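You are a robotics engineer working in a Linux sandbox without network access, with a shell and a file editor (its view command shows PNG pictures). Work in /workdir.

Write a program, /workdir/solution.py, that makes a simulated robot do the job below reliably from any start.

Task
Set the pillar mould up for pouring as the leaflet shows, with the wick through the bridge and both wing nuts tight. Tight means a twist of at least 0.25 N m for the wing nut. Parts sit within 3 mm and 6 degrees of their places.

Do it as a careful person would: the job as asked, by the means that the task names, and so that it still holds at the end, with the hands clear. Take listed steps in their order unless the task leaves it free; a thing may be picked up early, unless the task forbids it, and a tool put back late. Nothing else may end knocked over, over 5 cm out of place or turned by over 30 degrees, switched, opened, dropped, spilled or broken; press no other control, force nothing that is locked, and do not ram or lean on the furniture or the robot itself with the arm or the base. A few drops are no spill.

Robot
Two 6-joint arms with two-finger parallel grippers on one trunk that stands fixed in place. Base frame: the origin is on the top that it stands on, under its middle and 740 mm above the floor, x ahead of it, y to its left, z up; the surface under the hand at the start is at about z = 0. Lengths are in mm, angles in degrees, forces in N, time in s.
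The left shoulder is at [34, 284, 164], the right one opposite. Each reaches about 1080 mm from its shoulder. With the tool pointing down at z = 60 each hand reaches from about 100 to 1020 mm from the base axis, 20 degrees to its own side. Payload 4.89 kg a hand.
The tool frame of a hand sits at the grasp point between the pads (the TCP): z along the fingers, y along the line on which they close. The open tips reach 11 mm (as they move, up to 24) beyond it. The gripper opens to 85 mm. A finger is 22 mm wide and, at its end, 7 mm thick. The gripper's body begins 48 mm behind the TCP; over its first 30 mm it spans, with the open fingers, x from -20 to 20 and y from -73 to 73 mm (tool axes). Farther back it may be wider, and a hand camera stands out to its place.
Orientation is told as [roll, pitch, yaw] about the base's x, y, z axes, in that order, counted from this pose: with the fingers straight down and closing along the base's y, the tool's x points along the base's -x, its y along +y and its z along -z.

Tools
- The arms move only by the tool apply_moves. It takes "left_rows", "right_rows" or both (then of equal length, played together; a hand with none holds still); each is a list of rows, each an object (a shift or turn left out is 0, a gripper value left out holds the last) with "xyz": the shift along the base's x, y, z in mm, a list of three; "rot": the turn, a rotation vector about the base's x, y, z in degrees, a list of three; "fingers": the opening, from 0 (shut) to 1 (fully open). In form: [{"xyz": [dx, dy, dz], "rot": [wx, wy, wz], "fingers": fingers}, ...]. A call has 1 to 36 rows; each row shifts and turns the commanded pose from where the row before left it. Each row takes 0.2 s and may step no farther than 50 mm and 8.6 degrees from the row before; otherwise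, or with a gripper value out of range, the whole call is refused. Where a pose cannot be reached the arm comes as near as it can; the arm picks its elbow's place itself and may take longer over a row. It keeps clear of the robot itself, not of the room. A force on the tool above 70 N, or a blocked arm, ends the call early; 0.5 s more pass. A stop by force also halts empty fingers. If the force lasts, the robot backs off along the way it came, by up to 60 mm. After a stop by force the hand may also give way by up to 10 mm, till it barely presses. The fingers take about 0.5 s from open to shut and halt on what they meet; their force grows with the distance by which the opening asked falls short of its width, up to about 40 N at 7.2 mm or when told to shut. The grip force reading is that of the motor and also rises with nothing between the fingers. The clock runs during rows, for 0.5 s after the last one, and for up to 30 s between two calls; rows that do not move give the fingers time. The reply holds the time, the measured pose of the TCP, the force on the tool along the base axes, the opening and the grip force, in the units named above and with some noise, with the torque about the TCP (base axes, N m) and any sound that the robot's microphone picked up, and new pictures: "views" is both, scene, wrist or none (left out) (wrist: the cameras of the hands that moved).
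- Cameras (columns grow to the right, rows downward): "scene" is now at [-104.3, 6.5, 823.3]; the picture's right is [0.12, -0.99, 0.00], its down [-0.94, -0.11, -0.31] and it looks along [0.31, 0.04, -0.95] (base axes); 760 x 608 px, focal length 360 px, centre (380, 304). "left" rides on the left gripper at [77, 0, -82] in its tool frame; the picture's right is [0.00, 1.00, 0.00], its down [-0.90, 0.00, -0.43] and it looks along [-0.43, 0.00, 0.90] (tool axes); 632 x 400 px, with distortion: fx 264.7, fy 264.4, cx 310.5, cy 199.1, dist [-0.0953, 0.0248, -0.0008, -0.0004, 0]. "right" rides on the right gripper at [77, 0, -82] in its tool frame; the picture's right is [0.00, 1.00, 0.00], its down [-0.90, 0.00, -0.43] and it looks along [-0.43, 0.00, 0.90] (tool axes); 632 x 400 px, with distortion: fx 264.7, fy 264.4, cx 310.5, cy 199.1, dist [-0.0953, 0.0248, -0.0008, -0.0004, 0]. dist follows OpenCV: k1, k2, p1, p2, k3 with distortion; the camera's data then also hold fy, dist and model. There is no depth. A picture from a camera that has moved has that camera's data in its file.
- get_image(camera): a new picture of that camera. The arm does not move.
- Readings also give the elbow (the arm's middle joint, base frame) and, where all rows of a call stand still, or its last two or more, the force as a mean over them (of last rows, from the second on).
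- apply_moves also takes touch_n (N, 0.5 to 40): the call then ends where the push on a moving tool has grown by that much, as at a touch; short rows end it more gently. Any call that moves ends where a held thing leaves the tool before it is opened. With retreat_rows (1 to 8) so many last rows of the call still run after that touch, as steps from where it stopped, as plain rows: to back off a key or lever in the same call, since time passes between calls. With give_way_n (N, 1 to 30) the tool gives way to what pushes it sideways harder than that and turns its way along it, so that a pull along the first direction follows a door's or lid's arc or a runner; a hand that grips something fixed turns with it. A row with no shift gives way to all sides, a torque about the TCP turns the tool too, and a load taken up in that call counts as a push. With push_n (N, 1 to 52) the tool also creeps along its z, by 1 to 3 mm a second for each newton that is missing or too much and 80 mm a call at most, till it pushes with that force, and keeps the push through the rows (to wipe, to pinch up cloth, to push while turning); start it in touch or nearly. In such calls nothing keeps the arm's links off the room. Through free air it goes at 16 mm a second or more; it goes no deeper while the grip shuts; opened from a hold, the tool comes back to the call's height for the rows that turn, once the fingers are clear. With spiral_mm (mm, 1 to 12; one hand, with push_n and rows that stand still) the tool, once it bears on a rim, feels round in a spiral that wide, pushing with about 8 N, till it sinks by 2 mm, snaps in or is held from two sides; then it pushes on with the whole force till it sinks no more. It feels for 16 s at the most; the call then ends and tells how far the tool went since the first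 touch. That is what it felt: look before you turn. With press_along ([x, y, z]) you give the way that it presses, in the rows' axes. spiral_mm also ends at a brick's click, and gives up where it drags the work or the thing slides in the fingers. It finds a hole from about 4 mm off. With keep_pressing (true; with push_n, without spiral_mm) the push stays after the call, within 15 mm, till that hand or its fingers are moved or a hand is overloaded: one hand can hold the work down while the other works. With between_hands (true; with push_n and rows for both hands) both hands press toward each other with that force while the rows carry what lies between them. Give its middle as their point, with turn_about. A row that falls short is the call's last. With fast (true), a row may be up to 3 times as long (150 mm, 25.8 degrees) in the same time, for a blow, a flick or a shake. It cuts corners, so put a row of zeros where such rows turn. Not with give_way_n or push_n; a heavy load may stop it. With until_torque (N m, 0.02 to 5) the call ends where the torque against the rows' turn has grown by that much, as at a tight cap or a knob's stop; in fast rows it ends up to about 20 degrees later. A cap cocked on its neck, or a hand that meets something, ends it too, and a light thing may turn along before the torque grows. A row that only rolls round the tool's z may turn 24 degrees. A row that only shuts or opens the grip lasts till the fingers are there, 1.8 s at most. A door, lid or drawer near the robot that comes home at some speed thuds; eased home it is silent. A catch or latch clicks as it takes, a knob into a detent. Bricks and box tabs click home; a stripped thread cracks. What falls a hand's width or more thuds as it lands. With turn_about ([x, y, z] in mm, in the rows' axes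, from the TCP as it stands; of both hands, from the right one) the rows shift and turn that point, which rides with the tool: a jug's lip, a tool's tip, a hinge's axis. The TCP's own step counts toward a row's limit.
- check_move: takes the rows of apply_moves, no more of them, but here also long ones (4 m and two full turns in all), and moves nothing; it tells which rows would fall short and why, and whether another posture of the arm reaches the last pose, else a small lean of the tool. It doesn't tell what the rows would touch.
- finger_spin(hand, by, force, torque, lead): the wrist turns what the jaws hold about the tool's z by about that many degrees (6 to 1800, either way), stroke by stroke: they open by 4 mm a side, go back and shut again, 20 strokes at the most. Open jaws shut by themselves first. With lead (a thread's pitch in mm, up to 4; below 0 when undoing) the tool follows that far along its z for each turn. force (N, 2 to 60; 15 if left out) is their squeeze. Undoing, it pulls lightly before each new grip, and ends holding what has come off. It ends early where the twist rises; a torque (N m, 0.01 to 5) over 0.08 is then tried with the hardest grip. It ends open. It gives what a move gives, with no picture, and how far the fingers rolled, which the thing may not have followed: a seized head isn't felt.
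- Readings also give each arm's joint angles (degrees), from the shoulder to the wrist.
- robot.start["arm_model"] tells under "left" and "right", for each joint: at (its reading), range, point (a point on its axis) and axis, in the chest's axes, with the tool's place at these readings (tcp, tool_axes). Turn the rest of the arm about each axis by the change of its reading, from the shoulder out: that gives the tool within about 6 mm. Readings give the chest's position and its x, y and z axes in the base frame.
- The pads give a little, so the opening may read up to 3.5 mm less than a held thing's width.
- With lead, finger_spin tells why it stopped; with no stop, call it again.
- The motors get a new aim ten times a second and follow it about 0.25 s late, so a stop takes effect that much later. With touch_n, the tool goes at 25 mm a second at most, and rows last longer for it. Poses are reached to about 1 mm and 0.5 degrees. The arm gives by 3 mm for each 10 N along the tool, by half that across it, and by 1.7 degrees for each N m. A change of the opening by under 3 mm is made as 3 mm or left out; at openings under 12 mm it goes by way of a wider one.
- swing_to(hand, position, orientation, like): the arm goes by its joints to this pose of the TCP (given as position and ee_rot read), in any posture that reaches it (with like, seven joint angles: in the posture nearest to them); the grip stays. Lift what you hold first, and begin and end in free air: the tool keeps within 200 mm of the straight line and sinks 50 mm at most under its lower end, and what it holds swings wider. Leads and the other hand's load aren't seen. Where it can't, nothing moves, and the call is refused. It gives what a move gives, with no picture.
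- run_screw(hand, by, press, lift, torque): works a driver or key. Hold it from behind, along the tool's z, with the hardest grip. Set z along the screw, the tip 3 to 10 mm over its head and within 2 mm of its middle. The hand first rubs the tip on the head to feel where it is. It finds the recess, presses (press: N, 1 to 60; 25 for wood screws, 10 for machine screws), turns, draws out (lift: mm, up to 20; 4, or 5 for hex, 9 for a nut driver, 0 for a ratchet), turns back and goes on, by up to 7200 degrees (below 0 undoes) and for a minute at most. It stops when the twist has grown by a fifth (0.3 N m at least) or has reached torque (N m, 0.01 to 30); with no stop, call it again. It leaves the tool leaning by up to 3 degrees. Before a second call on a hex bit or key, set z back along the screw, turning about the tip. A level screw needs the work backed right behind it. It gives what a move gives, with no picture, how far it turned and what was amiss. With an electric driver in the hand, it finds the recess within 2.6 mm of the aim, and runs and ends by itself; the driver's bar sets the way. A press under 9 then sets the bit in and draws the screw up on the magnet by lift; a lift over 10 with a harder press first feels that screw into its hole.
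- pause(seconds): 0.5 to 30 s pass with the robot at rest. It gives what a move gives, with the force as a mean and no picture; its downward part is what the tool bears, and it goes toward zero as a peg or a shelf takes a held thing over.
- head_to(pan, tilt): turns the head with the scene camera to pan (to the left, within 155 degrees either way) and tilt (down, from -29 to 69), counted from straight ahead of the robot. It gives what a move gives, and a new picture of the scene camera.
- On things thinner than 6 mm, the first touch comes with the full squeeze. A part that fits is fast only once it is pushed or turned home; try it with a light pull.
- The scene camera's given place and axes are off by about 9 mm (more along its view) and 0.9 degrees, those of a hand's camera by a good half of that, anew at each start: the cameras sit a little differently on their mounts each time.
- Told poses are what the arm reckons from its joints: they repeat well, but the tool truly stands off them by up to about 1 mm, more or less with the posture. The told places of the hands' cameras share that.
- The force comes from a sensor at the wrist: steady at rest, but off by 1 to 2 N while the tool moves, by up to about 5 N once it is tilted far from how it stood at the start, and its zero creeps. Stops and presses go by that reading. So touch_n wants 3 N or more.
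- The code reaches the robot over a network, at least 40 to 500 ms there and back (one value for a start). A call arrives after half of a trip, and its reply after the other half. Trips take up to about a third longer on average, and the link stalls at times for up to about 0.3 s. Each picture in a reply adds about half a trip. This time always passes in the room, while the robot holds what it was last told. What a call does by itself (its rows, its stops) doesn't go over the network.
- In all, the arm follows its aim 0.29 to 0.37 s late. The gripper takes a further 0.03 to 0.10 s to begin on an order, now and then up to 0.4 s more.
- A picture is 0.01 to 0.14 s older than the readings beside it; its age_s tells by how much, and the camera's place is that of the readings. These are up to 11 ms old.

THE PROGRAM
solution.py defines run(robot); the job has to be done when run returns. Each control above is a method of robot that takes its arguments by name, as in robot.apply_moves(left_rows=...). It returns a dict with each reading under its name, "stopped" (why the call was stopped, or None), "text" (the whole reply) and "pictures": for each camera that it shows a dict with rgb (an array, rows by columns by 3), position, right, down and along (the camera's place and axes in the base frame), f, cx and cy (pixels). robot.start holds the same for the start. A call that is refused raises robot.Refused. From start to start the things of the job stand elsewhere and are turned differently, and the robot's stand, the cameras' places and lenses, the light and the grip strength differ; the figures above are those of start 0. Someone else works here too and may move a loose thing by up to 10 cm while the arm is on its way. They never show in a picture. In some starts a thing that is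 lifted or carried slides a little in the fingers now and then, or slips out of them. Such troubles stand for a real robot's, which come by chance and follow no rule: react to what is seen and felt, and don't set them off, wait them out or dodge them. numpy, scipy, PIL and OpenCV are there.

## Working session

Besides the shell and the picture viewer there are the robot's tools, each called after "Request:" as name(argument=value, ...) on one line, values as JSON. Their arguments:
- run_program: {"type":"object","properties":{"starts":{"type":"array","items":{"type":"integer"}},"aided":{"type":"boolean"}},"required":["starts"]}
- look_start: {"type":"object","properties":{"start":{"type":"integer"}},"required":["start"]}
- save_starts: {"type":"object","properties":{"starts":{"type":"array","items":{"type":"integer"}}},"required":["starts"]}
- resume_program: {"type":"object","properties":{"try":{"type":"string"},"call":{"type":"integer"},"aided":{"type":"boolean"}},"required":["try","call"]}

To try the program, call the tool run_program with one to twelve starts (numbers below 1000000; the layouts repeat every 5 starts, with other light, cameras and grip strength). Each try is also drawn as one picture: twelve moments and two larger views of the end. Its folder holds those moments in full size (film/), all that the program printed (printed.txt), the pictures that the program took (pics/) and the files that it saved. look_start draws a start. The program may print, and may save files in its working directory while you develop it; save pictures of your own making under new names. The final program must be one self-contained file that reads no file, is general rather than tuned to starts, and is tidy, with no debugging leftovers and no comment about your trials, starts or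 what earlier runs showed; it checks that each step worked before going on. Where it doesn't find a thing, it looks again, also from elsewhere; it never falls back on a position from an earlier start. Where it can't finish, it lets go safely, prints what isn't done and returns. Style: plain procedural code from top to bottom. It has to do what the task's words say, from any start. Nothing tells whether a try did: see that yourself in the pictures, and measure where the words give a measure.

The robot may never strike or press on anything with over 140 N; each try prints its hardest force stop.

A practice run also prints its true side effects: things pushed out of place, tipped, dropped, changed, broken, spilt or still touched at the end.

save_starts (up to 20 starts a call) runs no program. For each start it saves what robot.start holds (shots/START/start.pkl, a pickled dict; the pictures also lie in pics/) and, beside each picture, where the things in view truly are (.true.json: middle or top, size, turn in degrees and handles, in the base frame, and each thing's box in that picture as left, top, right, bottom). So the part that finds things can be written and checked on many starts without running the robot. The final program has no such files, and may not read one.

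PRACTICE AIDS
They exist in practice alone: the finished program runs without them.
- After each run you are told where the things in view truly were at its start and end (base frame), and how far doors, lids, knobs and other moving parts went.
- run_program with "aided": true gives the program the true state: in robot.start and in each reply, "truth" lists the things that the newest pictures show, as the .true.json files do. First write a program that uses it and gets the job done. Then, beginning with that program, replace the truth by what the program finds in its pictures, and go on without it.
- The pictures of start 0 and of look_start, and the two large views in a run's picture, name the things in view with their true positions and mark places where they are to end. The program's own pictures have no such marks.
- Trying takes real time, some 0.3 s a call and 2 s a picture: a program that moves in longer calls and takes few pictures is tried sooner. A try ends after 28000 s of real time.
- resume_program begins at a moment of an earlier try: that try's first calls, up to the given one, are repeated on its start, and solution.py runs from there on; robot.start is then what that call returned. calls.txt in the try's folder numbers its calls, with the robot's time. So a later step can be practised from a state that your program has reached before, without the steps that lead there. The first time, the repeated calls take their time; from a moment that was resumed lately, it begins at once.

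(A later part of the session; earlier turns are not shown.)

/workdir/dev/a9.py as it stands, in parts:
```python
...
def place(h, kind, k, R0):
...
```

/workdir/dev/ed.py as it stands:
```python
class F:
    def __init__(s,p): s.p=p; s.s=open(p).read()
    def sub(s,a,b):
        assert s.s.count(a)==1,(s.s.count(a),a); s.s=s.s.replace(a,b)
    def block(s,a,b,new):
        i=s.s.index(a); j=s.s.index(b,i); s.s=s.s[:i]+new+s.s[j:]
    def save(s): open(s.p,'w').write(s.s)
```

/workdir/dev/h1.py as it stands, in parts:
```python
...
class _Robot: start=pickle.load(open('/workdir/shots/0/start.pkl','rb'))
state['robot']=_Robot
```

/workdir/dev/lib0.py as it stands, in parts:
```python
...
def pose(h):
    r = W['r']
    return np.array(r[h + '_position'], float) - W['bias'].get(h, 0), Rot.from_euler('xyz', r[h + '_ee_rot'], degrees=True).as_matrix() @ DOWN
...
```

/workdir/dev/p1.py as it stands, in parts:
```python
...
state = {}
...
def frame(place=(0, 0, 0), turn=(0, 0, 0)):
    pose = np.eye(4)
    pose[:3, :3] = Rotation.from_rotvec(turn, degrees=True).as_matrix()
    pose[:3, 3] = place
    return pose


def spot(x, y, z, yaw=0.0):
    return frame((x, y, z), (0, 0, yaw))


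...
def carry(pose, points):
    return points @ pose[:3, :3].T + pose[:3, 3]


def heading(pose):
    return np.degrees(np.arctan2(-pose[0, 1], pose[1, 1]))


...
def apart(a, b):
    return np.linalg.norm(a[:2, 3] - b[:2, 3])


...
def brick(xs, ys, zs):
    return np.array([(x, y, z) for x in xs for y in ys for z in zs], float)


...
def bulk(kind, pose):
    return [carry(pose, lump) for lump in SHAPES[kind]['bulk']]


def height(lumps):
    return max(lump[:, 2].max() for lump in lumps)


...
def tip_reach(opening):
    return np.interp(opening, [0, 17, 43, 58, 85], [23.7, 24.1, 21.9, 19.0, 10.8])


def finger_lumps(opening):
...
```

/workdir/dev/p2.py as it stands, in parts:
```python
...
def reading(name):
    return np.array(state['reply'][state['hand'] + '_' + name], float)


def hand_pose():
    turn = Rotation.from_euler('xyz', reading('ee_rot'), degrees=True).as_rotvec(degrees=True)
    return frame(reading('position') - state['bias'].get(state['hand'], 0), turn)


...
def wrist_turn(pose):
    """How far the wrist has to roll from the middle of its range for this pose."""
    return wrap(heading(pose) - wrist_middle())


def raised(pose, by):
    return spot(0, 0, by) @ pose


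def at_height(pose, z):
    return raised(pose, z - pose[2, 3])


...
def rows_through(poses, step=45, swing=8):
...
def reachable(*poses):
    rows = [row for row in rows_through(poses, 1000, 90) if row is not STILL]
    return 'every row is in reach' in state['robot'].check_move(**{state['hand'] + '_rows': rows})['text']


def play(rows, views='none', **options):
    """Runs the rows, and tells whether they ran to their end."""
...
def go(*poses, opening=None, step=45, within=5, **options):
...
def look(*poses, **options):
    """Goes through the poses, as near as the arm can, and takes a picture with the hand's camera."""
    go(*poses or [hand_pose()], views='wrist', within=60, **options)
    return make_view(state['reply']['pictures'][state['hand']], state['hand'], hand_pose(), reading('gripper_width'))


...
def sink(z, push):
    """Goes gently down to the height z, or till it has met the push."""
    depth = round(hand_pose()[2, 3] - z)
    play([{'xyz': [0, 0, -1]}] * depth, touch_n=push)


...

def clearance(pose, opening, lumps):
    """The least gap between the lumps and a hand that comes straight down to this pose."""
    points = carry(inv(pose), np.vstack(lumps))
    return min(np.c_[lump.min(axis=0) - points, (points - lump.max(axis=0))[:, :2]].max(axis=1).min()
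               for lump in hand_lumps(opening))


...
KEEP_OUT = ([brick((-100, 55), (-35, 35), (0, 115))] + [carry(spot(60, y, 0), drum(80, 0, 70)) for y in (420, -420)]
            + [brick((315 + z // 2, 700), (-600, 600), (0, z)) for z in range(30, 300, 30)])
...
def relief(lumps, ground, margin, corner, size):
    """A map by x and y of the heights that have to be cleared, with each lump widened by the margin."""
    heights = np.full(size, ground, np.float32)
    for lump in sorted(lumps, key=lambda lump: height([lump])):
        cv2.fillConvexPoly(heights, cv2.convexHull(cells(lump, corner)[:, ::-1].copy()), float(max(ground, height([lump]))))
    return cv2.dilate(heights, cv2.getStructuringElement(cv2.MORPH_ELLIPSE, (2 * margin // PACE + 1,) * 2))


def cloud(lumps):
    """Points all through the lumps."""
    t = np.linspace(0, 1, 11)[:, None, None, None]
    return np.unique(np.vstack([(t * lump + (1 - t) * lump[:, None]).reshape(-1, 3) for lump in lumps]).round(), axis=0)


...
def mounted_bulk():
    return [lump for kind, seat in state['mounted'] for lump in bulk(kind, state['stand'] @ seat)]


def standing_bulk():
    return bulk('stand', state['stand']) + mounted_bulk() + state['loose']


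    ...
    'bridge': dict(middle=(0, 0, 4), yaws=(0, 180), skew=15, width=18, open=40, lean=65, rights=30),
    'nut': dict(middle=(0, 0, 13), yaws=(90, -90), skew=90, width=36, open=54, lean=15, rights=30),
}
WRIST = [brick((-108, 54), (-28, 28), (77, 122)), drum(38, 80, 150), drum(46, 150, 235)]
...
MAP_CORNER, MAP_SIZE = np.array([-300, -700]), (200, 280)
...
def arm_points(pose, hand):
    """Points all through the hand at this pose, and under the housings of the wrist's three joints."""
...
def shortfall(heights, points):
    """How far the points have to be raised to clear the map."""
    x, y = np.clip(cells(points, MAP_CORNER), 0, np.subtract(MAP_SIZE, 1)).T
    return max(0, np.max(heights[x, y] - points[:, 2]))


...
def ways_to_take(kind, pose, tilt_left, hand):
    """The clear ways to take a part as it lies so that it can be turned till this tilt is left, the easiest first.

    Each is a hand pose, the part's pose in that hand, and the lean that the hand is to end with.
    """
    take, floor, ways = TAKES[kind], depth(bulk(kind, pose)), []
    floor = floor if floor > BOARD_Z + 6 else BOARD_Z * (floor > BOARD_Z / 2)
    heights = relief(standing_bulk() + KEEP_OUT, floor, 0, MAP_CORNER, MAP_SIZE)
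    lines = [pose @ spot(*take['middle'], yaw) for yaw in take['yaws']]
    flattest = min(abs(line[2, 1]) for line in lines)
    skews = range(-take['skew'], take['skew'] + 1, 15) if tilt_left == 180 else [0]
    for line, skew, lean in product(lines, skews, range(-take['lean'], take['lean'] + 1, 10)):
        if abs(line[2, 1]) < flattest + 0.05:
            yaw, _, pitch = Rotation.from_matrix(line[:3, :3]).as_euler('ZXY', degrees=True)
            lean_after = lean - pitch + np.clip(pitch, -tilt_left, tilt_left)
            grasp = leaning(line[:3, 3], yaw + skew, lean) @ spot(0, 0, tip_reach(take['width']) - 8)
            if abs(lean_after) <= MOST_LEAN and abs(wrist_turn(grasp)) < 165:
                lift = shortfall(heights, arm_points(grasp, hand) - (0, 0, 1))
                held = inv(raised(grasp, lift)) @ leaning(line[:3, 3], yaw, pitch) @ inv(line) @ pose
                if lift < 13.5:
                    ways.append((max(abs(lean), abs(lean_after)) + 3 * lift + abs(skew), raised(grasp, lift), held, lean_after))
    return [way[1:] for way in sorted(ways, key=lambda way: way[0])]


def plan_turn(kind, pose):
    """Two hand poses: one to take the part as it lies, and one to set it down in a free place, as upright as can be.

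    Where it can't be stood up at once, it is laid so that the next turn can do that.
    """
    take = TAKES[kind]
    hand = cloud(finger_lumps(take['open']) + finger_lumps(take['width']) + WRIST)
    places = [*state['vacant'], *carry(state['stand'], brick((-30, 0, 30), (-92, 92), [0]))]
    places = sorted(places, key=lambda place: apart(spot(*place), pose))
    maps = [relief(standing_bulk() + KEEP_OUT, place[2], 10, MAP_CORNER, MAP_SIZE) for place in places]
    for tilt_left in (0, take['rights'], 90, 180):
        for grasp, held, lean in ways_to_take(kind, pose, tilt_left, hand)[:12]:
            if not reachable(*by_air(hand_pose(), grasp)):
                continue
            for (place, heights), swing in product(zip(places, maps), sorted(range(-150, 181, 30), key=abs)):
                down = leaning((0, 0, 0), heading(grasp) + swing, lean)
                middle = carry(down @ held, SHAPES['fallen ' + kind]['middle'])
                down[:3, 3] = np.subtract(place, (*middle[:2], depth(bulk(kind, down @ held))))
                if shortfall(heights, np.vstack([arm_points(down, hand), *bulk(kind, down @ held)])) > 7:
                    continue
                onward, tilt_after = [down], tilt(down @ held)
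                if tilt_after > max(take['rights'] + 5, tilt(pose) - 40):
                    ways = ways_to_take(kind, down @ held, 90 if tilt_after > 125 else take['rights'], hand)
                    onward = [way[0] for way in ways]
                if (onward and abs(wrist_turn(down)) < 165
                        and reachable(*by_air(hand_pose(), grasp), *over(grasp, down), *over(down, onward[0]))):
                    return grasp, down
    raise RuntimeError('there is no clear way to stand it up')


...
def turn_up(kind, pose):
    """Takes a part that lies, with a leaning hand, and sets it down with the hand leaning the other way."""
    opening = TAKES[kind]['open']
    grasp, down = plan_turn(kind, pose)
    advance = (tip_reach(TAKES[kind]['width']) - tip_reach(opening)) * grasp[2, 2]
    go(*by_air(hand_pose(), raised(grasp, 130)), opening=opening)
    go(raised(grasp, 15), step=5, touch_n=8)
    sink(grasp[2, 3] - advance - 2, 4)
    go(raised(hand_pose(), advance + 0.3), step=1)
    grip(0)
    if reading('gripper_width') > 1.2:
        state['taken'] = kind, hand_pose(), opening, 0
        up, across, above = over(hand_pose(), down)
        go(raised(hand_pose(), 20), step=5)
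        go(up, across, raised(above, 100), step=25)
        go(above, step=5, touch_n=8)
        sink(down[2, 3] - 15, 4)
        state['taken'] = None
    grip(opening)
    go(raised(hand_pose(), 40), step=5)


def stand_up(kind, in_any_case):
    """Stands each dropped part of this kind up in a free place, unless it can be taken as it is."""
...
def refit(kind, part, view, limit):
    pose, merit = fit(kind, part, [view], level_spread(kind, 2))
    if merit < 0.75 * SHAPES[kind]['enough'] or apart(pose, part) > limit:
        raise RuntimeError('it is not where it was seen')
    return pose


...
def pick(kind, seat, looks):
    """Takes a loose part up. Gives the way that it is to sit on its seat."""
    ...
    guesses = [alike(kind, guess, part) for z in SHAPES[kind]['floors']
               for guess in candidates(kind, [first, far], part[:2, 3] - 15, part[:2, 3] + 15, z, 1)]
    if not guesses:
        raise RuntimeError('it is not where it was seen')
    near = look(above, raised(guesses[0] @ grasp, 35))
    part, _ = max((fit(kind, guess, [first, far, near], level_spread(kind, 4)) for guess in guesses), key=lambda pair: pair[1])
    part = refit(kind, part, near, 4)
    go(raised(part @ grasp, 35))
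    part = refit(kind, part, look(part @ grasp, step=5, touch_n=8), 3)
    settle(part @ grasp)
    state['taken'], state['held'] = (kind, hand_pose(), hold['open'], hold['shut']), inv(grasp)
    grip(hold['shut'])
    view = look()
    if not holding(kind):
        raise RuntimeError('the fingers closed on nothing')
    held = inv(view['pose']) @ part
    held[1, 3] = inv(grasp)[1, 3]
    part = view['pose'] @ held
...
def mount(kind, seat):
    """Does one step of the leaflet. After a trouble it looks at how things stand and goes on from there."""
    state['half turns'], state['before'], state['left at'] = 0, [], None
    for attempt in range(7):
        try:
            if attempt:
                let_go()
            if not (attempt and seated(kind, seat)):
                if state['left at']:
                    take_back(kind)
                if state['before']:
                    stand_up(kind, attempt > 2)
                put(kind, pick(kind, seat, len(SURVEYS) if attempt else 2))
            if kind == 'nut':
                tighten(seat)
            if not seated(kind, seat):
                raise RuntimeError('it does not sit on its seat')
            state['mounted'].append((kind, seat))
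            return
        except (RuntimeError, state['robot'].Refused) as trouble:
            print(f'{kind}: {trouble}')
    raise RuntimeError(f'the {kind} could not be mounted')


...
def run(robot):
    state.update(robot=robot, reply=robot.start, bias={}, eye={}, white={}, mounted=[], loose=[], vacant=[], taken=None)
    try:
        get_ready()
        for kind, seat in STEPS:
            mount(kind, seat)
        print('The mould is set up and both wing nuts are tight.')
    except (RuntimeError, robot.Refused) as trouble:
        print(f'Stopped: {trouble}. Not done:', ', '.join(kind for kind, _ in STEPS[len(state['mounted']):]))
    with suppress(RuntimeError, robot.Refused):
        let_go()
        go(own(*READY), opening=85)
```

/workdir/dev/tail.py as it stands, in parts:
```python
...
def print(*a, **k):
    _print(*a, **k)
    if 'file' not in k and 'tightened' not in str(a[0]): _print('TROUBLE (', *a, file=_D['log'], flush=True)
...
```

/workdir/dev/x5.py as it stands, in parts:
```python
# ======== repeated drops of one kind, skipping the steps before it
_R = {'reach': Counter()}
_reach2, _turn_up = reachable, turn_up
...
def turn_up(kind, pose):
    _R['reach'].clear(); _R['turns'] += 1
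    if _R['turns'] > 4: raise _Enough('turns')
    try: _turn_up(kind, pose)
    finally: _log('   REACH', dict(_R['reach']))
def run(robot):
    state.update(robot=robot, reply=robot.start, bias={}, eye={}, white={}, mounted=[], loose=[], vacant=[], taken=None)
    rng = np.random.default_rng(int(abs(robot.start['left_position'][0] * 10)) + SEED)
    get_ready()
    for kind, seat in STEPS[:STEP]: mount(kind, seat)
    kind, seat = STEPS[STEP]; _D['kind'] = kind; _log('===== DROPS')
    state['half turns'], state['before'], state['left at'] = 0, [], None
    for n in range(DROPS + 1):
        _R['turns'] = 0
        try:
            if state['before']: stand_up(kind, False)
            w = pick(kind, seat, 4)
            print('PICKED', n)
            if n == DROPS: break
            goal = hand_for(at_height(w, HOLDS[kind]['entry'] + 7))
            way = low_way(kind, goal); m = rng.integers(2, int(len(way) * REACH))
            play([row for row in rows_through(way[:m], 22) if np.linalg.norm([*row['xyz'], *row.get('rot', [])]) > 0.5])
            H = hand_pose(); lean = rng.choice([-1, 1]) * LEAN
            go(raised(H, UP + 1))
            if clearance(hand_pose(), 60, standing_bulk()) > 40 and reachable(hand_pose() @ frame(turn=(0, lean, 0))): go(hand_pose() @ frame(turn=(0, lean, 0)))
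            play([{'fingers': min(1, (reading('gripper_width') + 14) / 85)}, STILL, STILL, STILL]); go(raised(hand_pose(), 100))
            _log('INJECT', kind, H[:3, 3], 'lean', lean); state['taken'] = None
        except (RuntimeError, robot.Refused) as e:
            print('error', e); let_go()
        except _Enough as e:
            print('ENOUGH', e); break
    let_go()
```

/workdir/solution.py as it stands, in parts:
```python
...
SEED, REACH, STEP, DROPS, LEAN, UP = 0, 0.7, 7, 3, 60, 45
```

Request:
run_program(starts=[20,21,22,23,24], aided=true)

```text
start 20: the program ran to its end; ended at 869 s after 330 calls; force stops 0; side effects: none; picture: runs/040_start20/film.png
truly, at the start (base frame, mm): mould stand middle [188.0, 30.0, 71.0], turned -85.0 degrees; pink mould seal middle [113.0, 287.0, 23.0], turned -86.0 degrees; long wick middle [119.0, 203.0, 66.0], turned -86.0 degrees; mould shell middle [208.0, 300.0, 57.0], turned -86.0 degrees; mould shell middle [215.0, 212.0, 57.0], turned -86.0 degrees; orange clamp band middle [103.0, -167.0, 20.0], turned -83.0 degrees; wick bridge middle [193.0, -203.0, 24.0], turned -83.0 degrees; wing nut middle [32.0, -182.0, 22.0], turned -83.0 degrees; pillar mould leaflet middle [441.0, 61.0, 133.0], turned -101.0 degrees; room door lever middle [563.0, 711.0, 281.0], turned to -0.0 degrees (shut 0.0, open 40.0)
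truly, at the end (base frame, mm): mould stand middle [188.0, 30.0, 71.0], turned -85.0 degrees; long wick middle [188.0, 30.0, 85.0], turned -120.0 degrees; mould shell middle [174.0, 29.0, 62.0], turned 96.0 degrees; mould shell middle [202.0, 31.0, 62.0], turned -84.0 degrees; orange clamp band middle [188.0, 30.0, 69.0], turned -48.0 degrees; blue pouring collar middle [187.0, 30.0, 110.0], turned -123.0 degrees; wick bridge middle [188.0, 30.0, 125.0], turned -84.0 degrees; wing nut middle [151.0, -125.0, 22.0], turned -159.0 degrees; wing nut middle [41.0, -261.0, 22.0], turned -83.0 degrees; collar board middle [116.0, -212.0, 11.0], turned -83.0 degrees; pillar mould leaflet middle [441.0, 61.0, 133.0], turned -101.0 degrees
truly, parts that move: room door lever turns from 0 (shut) to 40 (open) degrees: -0 at the start, -0 to -0 on the way, -0 at the end
PICKED 0
PICKED 1
PICKED 2
error the arm fell short

start 21: the program ran to its end; ended at 1225 s after 509 calls; force stops 0; side effects: none; picture: runs/040_start21/film.png
truly, at the start (base frame, mm): mould stand middle [201.0, 7.0, 71.0], turned -57.0 degrees; pink mould seal middle [175.0, 294.0, 23.0], turned -110.0 degrees; long wick middle [147.0, 215.0, 66.0], turned -110.0 degrees; mould shell middle [267.0, 267.0, 57.0], turned -110.0 degrees; mould shell middle [237.0, 184.0, 57.0], turned -110.0 degrees; orange clamp band middle [105.0, -184.0, 20.0], turned -84.0 degrees; blue pouring collar middle [115.0, -276.0, 23.0], turned -84.0 degrees; wick bridge middle [195.0, -221.0, 24.0], turned -84.0 degrees; wing nut middle [34.0, -198.0, 22.0], turned -84.0 degrees; pillar mould leaflet middle [483.0, 58.0, 133.0], turned -88.0 degrees; shell board middle [211.0, 240.0,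 7.0], turned -110.0 degrees
truly, at the end (base frame, mm): mould stand middle [202.0, 7.0, 71.0], turned -57.0 degrees; pink mould seal middle [202.0, 7.0, 25.0], turned -119.0 degrees; long wick middle [202.0, 7.0, 85.0], turned -119.0 degrees; mould shell middle [190.0, -1.0, 62.0], turned 123.0 degrees; mould shell middle [213.0, 14.0, 62.0], turned -57.0 degrees; orange clamp band middle [202.0, 7.0, 69.0], turned -21.0 degrees; blue pouring collar middle [202.0, 7.0, 110.0], turned -50.0 degrees; wick bridge middle [202.0, 7.0, 125.0], turned -57.0 degrees; wing nut middle [64.0, -136.0, 8.0], turned -83.0 degrees; wing nut middle [47.0, -295.0, 22.0], turned -83.0 degrees; collar board middle [122.0, -245.0, 11.0], turned -83.0 degrees
PICKED 0
nut: it lies tilted by 23 degrees; setting it right
nut: it lies tilted by 89 degrees; setting it right
nut: it lies tilted by 99 degrees; setting it right
nut: it lies tilted by 98 degrees; setting it right
PICKED 1
PICKED 2
nut: it lies tilted by 95 degrees; setting it right
nut: it lies tilted by 95 degrees; setting it right
nut: it lies tilted by 100 degrees; setting it right
nut: it lies tilted by 99 degrees; setting it right
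nut: it lies tilted by 96 degrees; setting it right
ENOUGH turns

start 22: the program ran to its end; ended at 831 s after 366 calls; force stops 0; side effects: none; picture: runs/040_start22/film.png
truly, at the start (base frame, mm): mould stand middle [148.0, 25.0, 71.0], turned -90.0 degrees; pink mould seal middle [89.0, 267.0, 23.0], turned -81.0 degrees; long wick middle [102.0, 184.0, 66.0], turned -81.0 degrees; mould shell middle [183.0, 287.0, 57.0], turned -81.0 degrees; mould shell middle [196.0, 200.0, 57.0], turned -81.0 degrees; orange clamp band middle [99.0, -139.0, 20.0], turned -87.0 degrees; blue pouring collar middle [104.0, -231.0, 23.0], turned -87.0 degrees; wick bridge middle [188.0, -180.0, 24.0], turned -87.0 degrees; wing nut middle [28.0, -149.0, 22.0], turned -87.0 degrees; wing nut middle [32.0, -229.0, 22.0], turned -87.0 degrees; pillar mould leaflet middle [482.0, -74.0, 133.0], turned -82.0 degrees; room door lever middle [563.0, 711.0, 281.0], turned to -0.0 degrees (shut 0.0, open 40.0)
truly, at the end (base frame, mm): mould stand middle [148.0, 25.0, 71.0], turned -90.0 degrees; mould shell middle [134.0, 25.0, 62.0], turned 91.0 degrees; orange clamp band middle [148.0, 25.0, 69.0], turned -43.0 degrees; blue pouring collar middle [148.0, 25.0, 110.0], turned -87.0 degrees; wing nut middle [84.0, -156.0, 22.0], turned -53.0 degrees; wing nut middle [32.0, -229.0, 22.0], turned -87.0 degrees; collar board middle [110.0, -184.0, 11.0], turned -87.0 degrees; pillar mould leaflet middle [482.0, -74.0, 133.0], turned -82.0 degrees
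truly, parts that move: room door lever turns from 0 (shut) to 40 (open) degrees: -0 at the start, -0 to -0 on the way, -0 at the end
band: it is not where it was seen
PICKED 0
PICKED 1
PICKED 2
PICKED 3

start 23: the program ran to its end; ended at 992 s after 382 calls; force stops 0; side effects: none; picture: runs/040_start23/film.png
truly, at the start (base frame, mm): mould stand middle [152.0, 19.0, 71.0], turned -88.0 degrees; pink mould seal middle [162.0, 298.0, 23.0], turned -100.0 degrees; long wick middle [147.0, 216.0, 66.0], turned -100.0 degrees; mould shell middle [258.0, 287.0, 57.0], turned -100.0 degrees; mould shell middle [242.0, 200.0, 57.0], turned -100.0 degrees; orange clamp band middle [169.0, -139.0, 20.0], turned -100.0 degrees; blue pouring collar middle [154.0, -230.0, 23.0], turned -100.0 degrees; wing nut middle [97.0, -133.0, 22.0], turned -100.0 degrees; wing nut middle [84.0, -212.0, 22.0], turned -100.0 degrees; pillar mould leaflet middle [476.0, 30.0, 133.0], turned -101.0 degrees; room door lever middle [563.0, 711.0, 281.0], turned to -0.0 degrees (shut 0.0, open 40.0); collar board middle [170.0, -186.0, 11.0], turned -100.0 degrees
truly, at the end (base frame, mm): mould stand middle [152.0, 19.0, 71.0], turned -88.0 degrees; long wick middle [152.0, 20.0, 85.0], turned -141.0 degrees; mould shell middle [138.0, 19.0, 62.0], turned 91.0 degrees; mould shell middle [166.0, 20.0, 62.0], turned -88.0 degrees; orange clamp band middle [152.0, 19.0, 69.0], turned -67.0 degrees; blue pouring collar middle [152.0, 19.0, 110.0], turned -128.0 degrees; wick bridge middle [153.0, 20.0, 125.0], turned -88.0 degrees; wing nut middle [66.0, -209.0, 22.0], turned 20.0 degrees; wing nut middle [116.0, -101.0, 22.0], turned 59.0 degrees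; collar board middle [170.0, -186.0, 11.0], turned -100.0 degrees; pillar mould leaflet middle [476.0, 30.0, 133.0], turned -101.0 degrees
truly, parts that move: room door lever turns from 0 (shut) to 40 (open) degrees: -0 at the start, -0 to -0 on the way, -0 at the end
PICKED 0
PICKED 1
nut: it lies tilted by 92 degrees; setting it right
PICKED 2
PICKED 3

start 24: the program ran to its end; ended at 780 s after 375 calls; force stops 1, the hardest at 70 N; side effects: none; picture: runs/040_start24/film.png
truly, at the start (base frame, mm): mould stand middle [143.0, 19.0, 71.0], turned -90.0 degrees; pink mould seal middle [151.0, 292.0, 23.0], turned -103.0 degrees; long wick middle [132.0, 210.0, 66.0], turned -103.0 degrees; mould shell middle [246.0, 277.0, 57.0], turned -103.0 degrees; mould shell middle [226.0, 191.0, 57.0], turned -103.0 degrees; orange clamp band middle [91.0, -157.0, 20.0], turned -74.0 degrees; blue pouring collar middle [116.0, -246.0, 23.0], turned -74.0 degrees; wick bridge middle [186.0, -178.0, 24.0], turned -74.0 degrees; wing nut middle [23.0, -183.0, 22.0], turned -74.0 degrees; pillar mould leaflet middle [462.0, 125.0, 133.0], turned -81.0 degrees; shell board middle [193.0, 244.0, 7.0], turned -103.0 degrees
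truly, at the end (base frame, mm): mould stand middle [146.0, 20.0, 71.0], turned -89.0 degrees; pink mould seal middle [146.0, 21.0, 25.0], turned 171.0 degrees; mould shell middle [132.0, 20.0, 62.0], turned 92.0 degrees; mould shell middle [159.0, 21.0, 62.0], turned -89.0 degrees; orange clamp band middle [146.0, 21.0, 69.0], turned -43.0 degrees; blue pouring collar middle [145.0, 21.0, 110.0], turned -43.0 degrees; wick bridge middle [146.0, 20.0, 125.0], turned -89.0 degrees; wing nut middle [39.0, -186.0, 22.0], turned -98.0 degrees; wing nut middle [2.0, -263.0, 8.0], turned -79.0 degrees; collar board middle [118.0, -190.0, 11.0], turned -78.0 degrees
PICKED 0
PICKED 1
error the arm was stopped on its way: stopped in row 9 (left hand): the force on the tool passed its limit at 70 N (the readings are from after the stop); the commanded pose is now the measured one
nut: it lies tilted by 96 degrees; setting it right
error there is no clear way to stand it up
nut: it lies tilted by 96 degrees; setting it right
error there is no clear way to stand it up
```

```bash
cd /workdir/runs; for s in 21 23 24 20; do echo "#### $s"; sed -n '/===== DROPS/,$p' 040_start$s/log.txt | grep -E "INJECT|TROUBLE|ANY|TURN|REACH|sink|grip|stopped" | sed 's/stopped in row \([0-9]*\) ([a-z]* hand): the force on the tool changed[^[]*/touch\1 /' | cut -c1-200; done; grep -c "sink" 040*/log.txt; for s in 20 21 22 23 24; do sed -n '/===== seal/,/===== wick/p' 040_start$s/log.txt | grep -E "HELD|sink" | cut -c1-120; echo; done
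```

```text
#### 21
   grip 3 ok [  34.2 -197.7   38.1] yaw -84 F [-0.6  0.5  1. ] Tz 0.02 w 16.1 
TROUBLE ( PICKED 0
INJECT nut [ 124.2 -137.8   53.7] lean 60
   ANY nut at [ 98. -55.] q 0.33 [ 97.8 -58.3   8.9] tilt 23 xz -0.00 [([96.0, -59.0, 10.0], 180), ([42.0, -278.0, 22.0], 0)]
TROUBLE ( nut: it lies tilted by 23 degrees; setting it right
   TURN ([100.0, -58.0, 25.0], 16, 15) ([139.0, -77.0, 24.0], -104, 38)
   sink 20 touch20 [100.3 -58.   22.2] yaw 16 F [1.1 0.4 1.4] Tz 0.00 w 54.5 
   grip 3 ok [100.1 -57.9  24.9] yaw 16 F [0.9 0.9 0.3] Tz 0.02 w 37.3 
   sink 34 touch23 [139.  -76.3  24.5] yaw -104 F [0.5 0.  1.8] Tz 0.03 w 37.3 
   grip 3 ok [139.  -76.3  24.5] yaw -104 F [0.5 0.  1.2] Tz 0.04 w 54.1 
   REACH {('plan_turn', 3, True): 1, ('plan_turn', 9, True): 1}
   ANY nut at [143.6 -87.1] q 0.30 [140.7 -80.1   8.2] tilt 89 xz 0.16 [([141.0, -80.0, 8.0], 90), ([42.0, -278.0, 22.0], 0)]
TROUBLE ( nut: it lies tilted by 89 degrees; setting it right
   TURN ([141.0, -79.0, 24.0], 77, -5) ([142.0, -67.0, 24.0], 47, -5)
   sink 20 touch20 [140.6 -78.9  21. ] yaw 77 F [0.2 0.3 1.3] Tz 0.03 w 54.1 
   grip 3 ok [140.8 -79.1  25. ] yaw 77 F [ 0.5 -0.1  2. ] Tz 0.00 w 15.2 
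   sink 34 touch20 [141.6 -67.6  25. ] yaw 47 F [-0.5 -0.3  1.2] Tz 0.01 w 15.2 
   grip 3 ok [141.6 -67.6  25. ] yaw 47 F [-0.4 -0.5  1.1] Tz 0.01 w 54.1 
   REACH {('plan_turn', 3, True): 3, ('plan_turn', 9, True): 1}
   ANY nut at [ 119.2 -107.7] q 0.36 [ 118.4 -106.1    7.2] tilt 99 xz 0.04 [([117.0, -107.0, 7.0], 121), ([42.0, -278.0, 22.0], 0)]
TROUBLE ( nut: it lies tilted by 99 degrees; setting it right
   TURN ([115.0, -111.0, 25.0], 52, -15) ([139.0, -83.0, 25.0], -98, 54)
   sink 20 touch9 [ 114.2 -111.1   33.9] yaw 52 F [-0.7  0.7  1.3] Tz -0.02 w 54.1 
   grip 3 ok [ 114.4 -111.2   37.1] yaw 52 F [-1.   0.7  0.3] Tz -0.02 w 0.0 
   grip 3 ok [ 114.4 -111.2   37.1] yaw 52 F [-1.1  0.7  0.3] Tz -0.03 w 54.5 
   REACH {('plan_turn', 3, True): 1, ('plan_turn', 9, True): 1}
   ANY nut at [ 121.3 -101.6] q 0.44 [119.8 -99.7   8. ] tilt 98 xz 0.18 [([119.0, -100.0, 8.0], 90), ([42.0, -278.0, 22.0], 0)]
TROUBLE ( nut: it lies tilted by 98 degrees; setting it right
   TURN ([116.0, -105.0, 25.0], 52, -15) ([139.0, -82.0, 25.0], -98, 53)
   sink 20 touch19 [ 115.4 -105.1   23.2] yaw 52 F [-0.4  1.   1. ] Tz 0.02 w 54.5 
   grip 3 ok [ 115.7 -105.2   26.4] yaw 52 F [-0.3  0.3  0.5] Tz 0.00 w 14.7 
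   sink 34 touch20 [139.1 -81.9  26.6] yaw -98 F [0.2 0.2 2.6] Tz 0.00 w 14.7 
   grip 3 ok [139.  -81.9  26.6] yaw -99 F [0.8 0.2 1.8] Tz 0.06 w 54.1 
   REACH {('plan_turn', 3, True): 1, ('plan_turn', 9, True): 1}
   grip 3 ok [138.7 -83.3  26.1] yaw -85 F [-0.8  0.4  0.4] Tz 0.02 w 16.1 
TROUBLE ( PICKED 1
INJECT nut [138.9 -92.5  53.6] lean -60
   grip 3 ok [138.4 -92.7  26.2] yaw -82 F [-0.1 -0.2  0.3] Tz 0.01 w 16.1 
TROUBLE ( PICKED 2
INJECT nut [ 138.4 -102.3   54.7] lean 60
   ANY nut at [  74.6 -123.2] q 0.35 [  71.2 -121.5    6.7] tilt 95 xz 0.15 [([71.0, -121.0, 8.0], 90), ([42.0, -278.0, 22.0], 0)]
TROUBLE ( nut: it lies tilted by 95 degrees; setting it right
   TURN ([68.0, -120.0, 24.0], -25, -5) ([113.0, -195.0, 36.0], -55, 60)
   sink 20 touch10 [  67.9 -120.3   32.6] yaw -25 F [-0.5  0.3  0.5] Tz 0.02 w 54.1 
   grip 3 ok [  67.9 -120.6   37.9] yaw -25 F [-0.6  1.4  6.5] Tz 0.01 w 0.0 
   grip 3 ok [  67.8 -120.3   38. ] yaw -25 F [-0.2 -0.1  0.1] Tz 0.02 w 54.5 
   REACH {('plan_turn', 3, False): 1, ('plan_turn', 3, True): 1, ('plan_turn', 9, True): 1}
   ANY nut at [  74.7 -129.9] q 0.36 [  70.6 -129.6    9.5] tilt 95 xz -0.36 [([71.0, -129.0, 8.0], 90), ([43.0, -280.0, 22.0], 0)]
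TROUBLE ( nut: it lies tilted by 95 degrees; setting it right
   TURN ([68.0, -127.0, 24.0], -34, -5) ([143.0, -103.0, 22.0], -64, 61)
   sink 20 touch11 [  68.3 -126.8   32.5] yaw -34 F [0.4 0.6 2. ] Tz 0.02 w 54.5 
   grip 3 ok [  68.5 -127.7   38.4] yaw -34 F [-1.   0.9  7.3] Tz 0.03 w 0.0 
   grip 3 ok [  68.5 -127.6   38.7] yaw -34 F [-0.2 -0.8 -0.1] Tz 0.02 w 54.5 
   REACH {('plan_turn', 3, False): 1, ('plan_turn', 3, True): 2, ('plan_turn', 9, False): 4, ('plan_turn', 9, True): 1}
   ANY nut at [  69.5 -133.9] q 0.38 [  66.1 -133.4    9.6] tilt 100 xz -0.26 [([65.0, -133.0, 8.0], 90), ([44.0, -287.0, 22.0], 0)]
TROUBLE ( nut: it lies tilted by 100 degrees; setting it right
   TURN ([65.0, -133.0, 24.0], -175, -5) ([106.0, -184.0, 34.0], -175, -16)
   sink 20 touch10 [  64.8 -135.2   32.7] yaw -175 F [-0.1  0.1  1.4] Tz 0.02 w 54.5 
   grip 3 ok [  65.5 -136.3   39.1] yaw -175 F [ 0.3 -1.2  8.3] Tz 0.00 w 0.0 
   grip 3 ok [  65.5 -136.4   39.1] yaw -175 F [0.  0.5 0.3] Tz 0.00 w 54.1 
   REACH {('plan_turn', 3, False): 4, ('plan_turn', 3, True): 1, ('plan_turn', 9, True): 1}
   ANY nut at [  69.5 -131.7] q 0.39 [  66.  -130.5    7.6] tilt 99 xz 0.14 [([65.0, -131.0, 8.0], 90), ([47.0, -295.0, 22.0], 0)]
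TROUBLE ( nut: it lies tilted by 99 degrees; setting it right
   TURN ([65.0, -131.0, 24.0], 8, 5) ([106.0, -184.0, 36.0], 8, 14)
   sink 19 touch10 [  64.9 -130.7   32.7] yaw 7 F [-0.1 -0.4  0.9] Tz 0.03 w 54.1 
   grip 3 ok [  65.2 -131.1   39.4] yaw 7 F [-0.4  0.2  9.9] Tz 0.02 w 0.0 
   grip 3 ok [  65.1 -131.    40.2] yaw 7 F [ 0.  -0.4 -0.1] Tz 0.01 w 54.1 
   REACH {('plan_turn', 3, False): 6, ('plan_turn', 3, True): 1, ('plan_turn', 9, True): 1}
   ANY nut at [  68.1 -135.9] q 0.41 [  64.7 -135.9    9.4] tilt 96 xz -0.20 [([64.0, -136.0, 8.0], 90), ([47.0, -295.0, 22.0], 0)]
TROUBLE ( nut: it lies tilted by 96 degrees; setting it right
TROUBLE ( ENOUGH turns
#### 23
   grip 3 ok [  96.6 -133.    38.2] yaw -99 F [ 0.4 -0.7 -1.1] Tz 0.02 w 15.9 
TROUBLE ( PICKED 0
INJECT nut [  96.6 -138.3   54.1] lean -60
   grip 3 ok [  83.2 -211.7   37.7] yaw -101 F [ 0.7 -0.5 -0.7] Tz 0.04 w 15.9 
TROUBLE ( PICKED 1
INJECT nut [ 103.8 -136.4   66.7] lean -60
   ANY nut at [ 111.1 -191.8] q 0.41 [ 110.9 -191.1   21.4] tilt 92 xz 0.27 [([112.0, -191.0, 20.0], 90), ([116.0, -110.0, 22.0], 0)]
TROUBLE ( nut: it lies tilted by 92 degrees; setting it right
   TURN ([109.0, -185.0, 37.0], -71, -15) ([91.0, -219.0, 38.0], -41, 47)
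   sink 20 touch18 [ 108.9 -185.7   38.1] yaw -71 F [ 0.5 -0.6  0.5] Tz 0.00 w 54.3 
   grip 3 ok [ 108.7 -185.3   43.2] yaw -71 F [ 0.  -0.7  3.7] Tz 0.06 w 24.8 
   sink 35 touch15 [  90.9 -219.    45.5] yaw -41 F [-1.6 -1.5 -1.2] Tz -0.12 w 16.7 
   grip 3 ok [  90.9 -219.    45.4] yaw -41 F [-1.  -1.5 -2.1] Tz -0.12 w 54.8 
   REACH {('plan_turn', 3, True): 1, ('plan_turn', 9, False): 2, ('plan_turn', 9, True): 1}
   grip 3 ok [ 114.9 -111.6   38.3] yaw 63 F [ 0.1 -0.5 -1. ] Tz 0.04 w 15.9 
TROUBLE ( PICKED 2
INJECT nut [ 115.3 -101.4   66.1] lean 60
   grip 3 ok [ 114.8 -100.4   37.2] yaw 58 F [ 0.7  0.  -1.5] Tz 0.06 w 15.9 
TROUBLE ( PICKED 3
   sink 29 touch29 [ 115.3 -101.7   37.2] yaw 58 F [ 0.3 -0.8 -0.5] Tz 0.06 w 15.9 
   grip 3 ok [ 115.2 -101.6   37.2] yaw 58 F [ 0.2 -0.7 -0.8] Tz 0.07 w 35.9 
#### 24
   grip 3 ok [  22.3 -184.1   38. ] yaw -75 F [ 0.3 -0.1  0.1] Tz -0.01 w 16.0 
TROUBLE ( PICKED 0
INJECT nut [  37.9 -183.8   76.7] lean 60
   grip 3 ok [  37.6 -183.2   39. ] yaw -76 F [-0.3 -1.6  1.4] Tz -0.03 w 20.8 
TROUBLE ( PICKED 1
   go 9 stopped in row 9 (left hand): the force on the tool passed its limit a [  82.9 -140.1  105.7] yaw 64 F [-0.2 -0.7  0.3] Tz -0.06 w 15.2 
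TROUBLE ( error the arm was stopped on its way: stopped in row 9 (left hand): the force on the tool passed its limit at 70 N (the readings are from after the stop); the commanded pose is now the measu
   sink 42 touch35 [  37.2 -184.4   44. ] yaw -77 F [ 0.6 -0.1  1.2] Tz 0.02 w 14.8 
   grip 3 ok [  37.2 -184.4   44. ] yaw -77 F [ 0.2 -0.2  0.8] Tz 0.01 w 36.0 
   ANY nut at [   5.6 -260.6] q 0.40 [   1.4 -264.6    7.3] tilt 96 xz 0.20 [([39.0, -186.0, 22.0], 0), ([2.0, -263.0, 8.0], 90)]
TROUBLE ( nut: it lies tilted by 96 degrees; setting it right
   REACH {('plan_turn', 3, False): 24}
TROUBLE ( error there is no clear way to stand it up
   ANY nut at [   5.7 -260.8] q 0.38 [   1.6 -264.7    8.9] tilt 96 xz 0.23 [([39.0, -186.0, 22.0], 0), ([2.0, -263.0, 8.0], 90)]
TROUBLE ( nut: it lies tilted by 96 degrees; setting it right
   REACH {('plan_turn', 3, False): 24}
TROUBLE ( error there is no clear way to stand it up
#### 20
   grip 3 ok [  31.2 -179.9   38.4] yaw -83 F [-0.6  0.   0.5] Tz 0.01 w 16.0 
TROUBLE ( PICKED 0
INJECT nut [ 101.5 -119.7   53.8] lean 60
   grip 3 ok [  87.3 -149.    37.6] yaw -117 F [-0.1 -0.3 -0.2] Tz -0.01 w 16.0 
TROUBLE ( PICKED 1
INJECT nut [  87.2 -148.6   53.5] lean -60
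   ANY nut at [  33.5 -180.7] q 0.10 [  32.1 -180.4   11. ] tilt 8 xz -0.13 [([84.0, -179.0, 22.0], 0), ([41.0, -261.0, 22.0], 0)]
   grip 3 ok [  83.8 -178.    37.7] yaw -98 F [ 0.   0.1 -0.5] Tz 0.01 w 16.0 
TROUBLE ( PICKED 2
INJECT nut [ 124.1 -137.2   54.3] lean -60
TROUBLE ( error the arm fell short
040_start20/log.txt:11
040_start21/log.txt:21
040_start22/log.txt:11
040_start23/log.txt:12
040_start24/log.txt:10
   HELD seal [ -2.8   0.7 -34.2] [0.  0.9 0. ] true [ -0.3   0.5 -34.8] yaw 127 tilt 0
   HELD seal [ -1.4   0.3 -34. ] [0. 0. 0.] true [ -0.4   0.2 -35.4] yaw 126 tilt 1
   sink 21 stopped in row 14 (right hand): the force on the tool changed by as mu [187.7  30.   54.7] yaw 54 F [-1.8 -1.
   sink 11 stopped in row 3 (right hand): the force on the tool changed by as muc [188.   30.1  54.7] yaw 53 F [ 0.   0.
   HELD seal [  0.6   0.9 -35.2] [-0.  -7.   0.2] true [  0.7   0.6 -39.6] yaw 127 tilt 7
   HELD seal [ -0.    0.8 -34.7] [-0.  -6.6  0.2] true [  2.    1.1 -35. ] yaw 127 tilt 1
   sink 22 stopped in row 21 (right hand): the force on the tool changed by as mu [189.9  31.6  48.8] yaw 53 F [0.1 0.9 

   HELD seal [ -0.4  -0.2 -33.6] [-0.1 -0.1 -0. ] true [  0.6  -0.9 -34.2] yaw 160 tilt 0
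   HELD seal [ -0.7  -0.1 -33.3] [-0.1 -0.  -0. ] true [  0.6  -1.  -34.1] yaw 160 tilt 0
   sink 21 stopped in row 20 (right hand): the force on the tool changed by as mu [200.    7.1  47.3] yaw 81 F [ 1.2 -0.

   HELD seal [ -0.2  -0.1 -33.3] [-0.4  0.4  0. ] true [  0.2   0.4 -33.8] yaw -141 tilt 0
   HELD seal [  0.    0.1 -33.2] [-0.4  0.2  0. ] true [  0.6   1.2 -34.1] yaw -141 tilt 1
   sink 22 stopped in row 20 (right hand): the force on the tool changed by as mu [148.2  24.7  47.5] yaw 48 F [-0.3  0.

   HELD seal [ -0.3  -0.  -33.4] [ 0.1  0.3 -0. ] true [ -0.7   0.3 -33.9] yaw 169 tilt 0
   HELD seal [ -0.5   0.  -33.4] [ 0.1  0.3 -0. ] true [ -1.    0.5 -34.1] yaw 169 tilt 0
   sink 21 stopped in row 20 (right hand): the force on the tool changed by as mu [152.9  19.5  47.6] yaw 50 F [0.2 0.5 

   HELD seal [ -1.2  -0.1 -32.3] [0.3 0.6 0. ] true [ -1.    1.4 -32.4] yaw 122 tilt 0
   HELD seal [ -1.1  -0.1 -32.4] [ 0.3  0.3 -0. ] true [ -1.4   0.8 -32.6] yaw 122 tilt 1
   sink 22 stopped in row 20 (right hand): the force on the tool changed by as mu [143.7  19.4  46.7] yaw 48 F [-0.5  0.
```

```bash
cd /workdir/dev; cat > /tmp/e.py <<'EOF'
from ed import F
f=F('p2.py')
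f.sub("'nut': dict(middle=(0, 0, 13), yaws=(90, -90), skew=90, width=36, open=54, lean=15, rights=30)","'nut': dict(middle=(0, 0, 15), yaws=(90, -90), skew=90, width=36, open=54, lean=15, rights=33)")
f.sub("mounted_bulk() + state['loose']\n","mounted_bulk() + state['loose'] + state['bumps']\n")
f.sub("if lift < 13.5:","if lift < np.clip((height(bulk(kind, pose)) - floor) / 2, 5, 13.5):")
f.sub("key=lambda place: apart(spot(*place), pose))","key=lambda place: (-place[2], apart(spot(*place), pose)))")
f.sub("tilt_left, hand)[:12]:","tilt_left, hand)[:24]:")
f.sub("""def clearance(pose""","""def come_down(pose, **options):
    \"\"\"Brings the open hand straight down to the pose. Where it meets something, notes that under both fingertips.\"\"\"
    try:
        go(pose, step=5, touch_n=6, **options)
    except RuntimeError:
        for s in (1, -1):
            opening = reading('gripper_width')
            tip = carry(hand_pose(), brick((-8, 0, 8), (s * (opening / 2 + 2), s * (opening / 2 + 6)), [-tip_reach(opening)]))
            state['bumps'].append(np.vstack([tip, tip * (1, 1, 0)]))
        raise


def clearance(pose""")
f.sub("""    go(raised(grasp, 15), step=5, touch_n=8)
    sink(grasp[2, 3] - advance - 2, 4)
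""","""    come_down(raised(grasp, 4 - advance))
    sink(grasp[2, 3] - advance - 2, 4)
""")
f.sub("""    part = refit(kind, part, look(part @ grasp, step=5, touch_n=8), 3)
""","""    come_down(part @ grasp)
    part = refit(kind, part, look(), 3)
""")
f.sub("def come_down(pose, **options):","def come_down(pose):")
f.sub("go(pose, step=5, touch_n=6, **options)","go(pose, step=5, touch_n=8)")
f.sub("state['half turns'], state['before'], state['left at'] = 0, [], None","state.update({'half turns': 0, 'before': [], 'bumps': [], 'left at': None})")
f.sub("stand_up(kind, attempt > 2)","stand_up(kind, attempt > 2 or state['bumps'])")
f.sub("mounted=[], loose=[], vacant=[]","mounted=[], loose=[], bumps=[], vacant=[]")
f.save()
f=F('x5.py')
f.sub("loose=[], vacant=[]","loose=[], bumps=[], vacant=[]")
f.sub("stand_up(kind, False)","stand_up(kind, state['bumps'])")
f.sub("print('PICKED', n)","print('PICKED', n); state['bumps'] = []")
f.sub("for n in range(DROPS + 1):\n        _R['turns'] = 0","n = -1\n    for _ in range(DROPS + 6):")
f.sub("            w = pick(kind, seat, 4)\n","            w = pick(kind, seat, 4); n += 1; _R['turns'] = 0\n")
f.sub("_R = {'reach': Counter()}","_R = {'reach': Counter(), 'turns': 0}")
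f.sub("if _R['turns'] > 4","if _R['turns'] > 6")
f.sub("if clearance(hand_pose(), 60, standing_bulk()) > 40 and reachable(hand_pose() @ frame(turn=(0, lean, 0))): go(hand_pose() @ frame(turn=(0, lean, 0)))",
"""T = hand_pose() @ frame(turn=(0, lean, 0)); hs = relief(standing_bulk() + KEEP_OUT, 12, 10, MAP_CORNER, MAP_SIZE)
            for T in [spot(*T[:3, 3], heading(T) + a) @ frame(turn=(0, lean, 0)) for a in (0, 180, 45, -45, 90, -90)]:
                if abs(wrist_turn(T)) < 160 and shortfall(hs, arm_points(T, cloud(finger_lumps(60) + WRIST))) == 0 and reachable(at_height(hand_pose(), 280), at_height(T, 280), T):
                    go(at_height(hand_pose(), 280), at_height(T, 280), T, within=20); break""")
f.save()
f=F('h1.py')
f.sub("state['robot']=_Robot","state['robot']=_Robot; state['bumps']=[]")
f.save()
EOF
PYTHONPATH=. python /tmp/e.py; (cat p1.py p2.py tail.py x5.py; echo "SEED, REACH, STEP, DROPS, LEAN, UP = 1, 0.7, 7, 3, 60, 45") > ../solution.py; python -m py_compile ../solution.py; grep -n "def turn_up" -A24 p2.py
```

```text
448:def turn_up(kind, pose):
449-    """Takes a part that lies, with a leaning hand, and sets it down with the hand leaning the other way."""
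450-    opening = TAKES[kind]['open']
451-    grasp, down = plan_turn(kind, pose)
452-    advance = (tip_reach(TAKES[kind]['width']) - tip_reach(opening)) * grasp[2, 2]
453-    go(*by_air(hand_pose(), raised(grasp, 130)), opening=opening)
454-    come_down(raised(grasp, 4 - advance))
455-    sink(grasp[2, 3] - advance - 2, 4)
456-    go(raised(hand_pose(), advance + 0.3), step=1)
457-    grip(0)
458-    if reading('gripper_width') > 1.2:
459-        state['taken'] = kind, hand_pose(), opening, 0
460-        up, across, above = over(hand_pose(), down)
461-        go(raised(hand_pose(), 20), step=5)
462-        go(up, across, raised(above, 100), step=25)
463-        go(above, step=5, touch_n=8)
464-        sink(down[2, 3] - 15, 4)
465-        state['taken'] = None
466-    grip(opening)
467-    go(raised(hand_pose(), 40), step=5)
468-
469-
470-def stand_up(kind, in_any_case):
471-    """Stands each dropped part of this kind up in a free place, unless it can be taken as it is."""
472-    for turn in range(6):
```

```bash
cd /workdir/dev; cat > /tmp/e.py <<'EOF'
from ed import F
f=F('p2.py')
f.block("def come_down(","def clearance(",'''def come_down(pose):
    """Brings the open hand straight down to the pose. If it meets something well before, notes that under both fingertips."""
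    if play(rows_through([raised(pose, 12)], 5), touch_n=8):
        sink(pose[2, 3], 4)
    if hand_pose()[2, 3] > pose[2, 3] + 8:
        opening = reading('gripper_width')
        for s in (1, -1):
            tip = carry(hand_pose(), brick((-8, 0, 8), (s * (opening / 2 + 2), s * (opening / 2 + 6)), [-tip_reach(opening)]))
            state['bumps'].append(np.vstack([tip, tip * (1, 1, 0)]))
        raise RuntimeError('the fingers met something on their way down')


''')
f.sub("""    come_down(raised(grasp, 4 - advance))
    sink(grasp[2, 3] - advance - 2, 4)
""","""    come_down(raised(grasp, -advance - 2))
""")
f.save()
EOF
PYTHONPATH=. python /tmp/e.py; (cat p1.py p2.py tail.py x5.py; echo "SEED, REACH, STEP, DROPS, LEAN, UP = 1, 0.7, 7, 3, 60, 45") > ../solution.py; python -m py_compile ../solution.py
```

```text
(no output)
```

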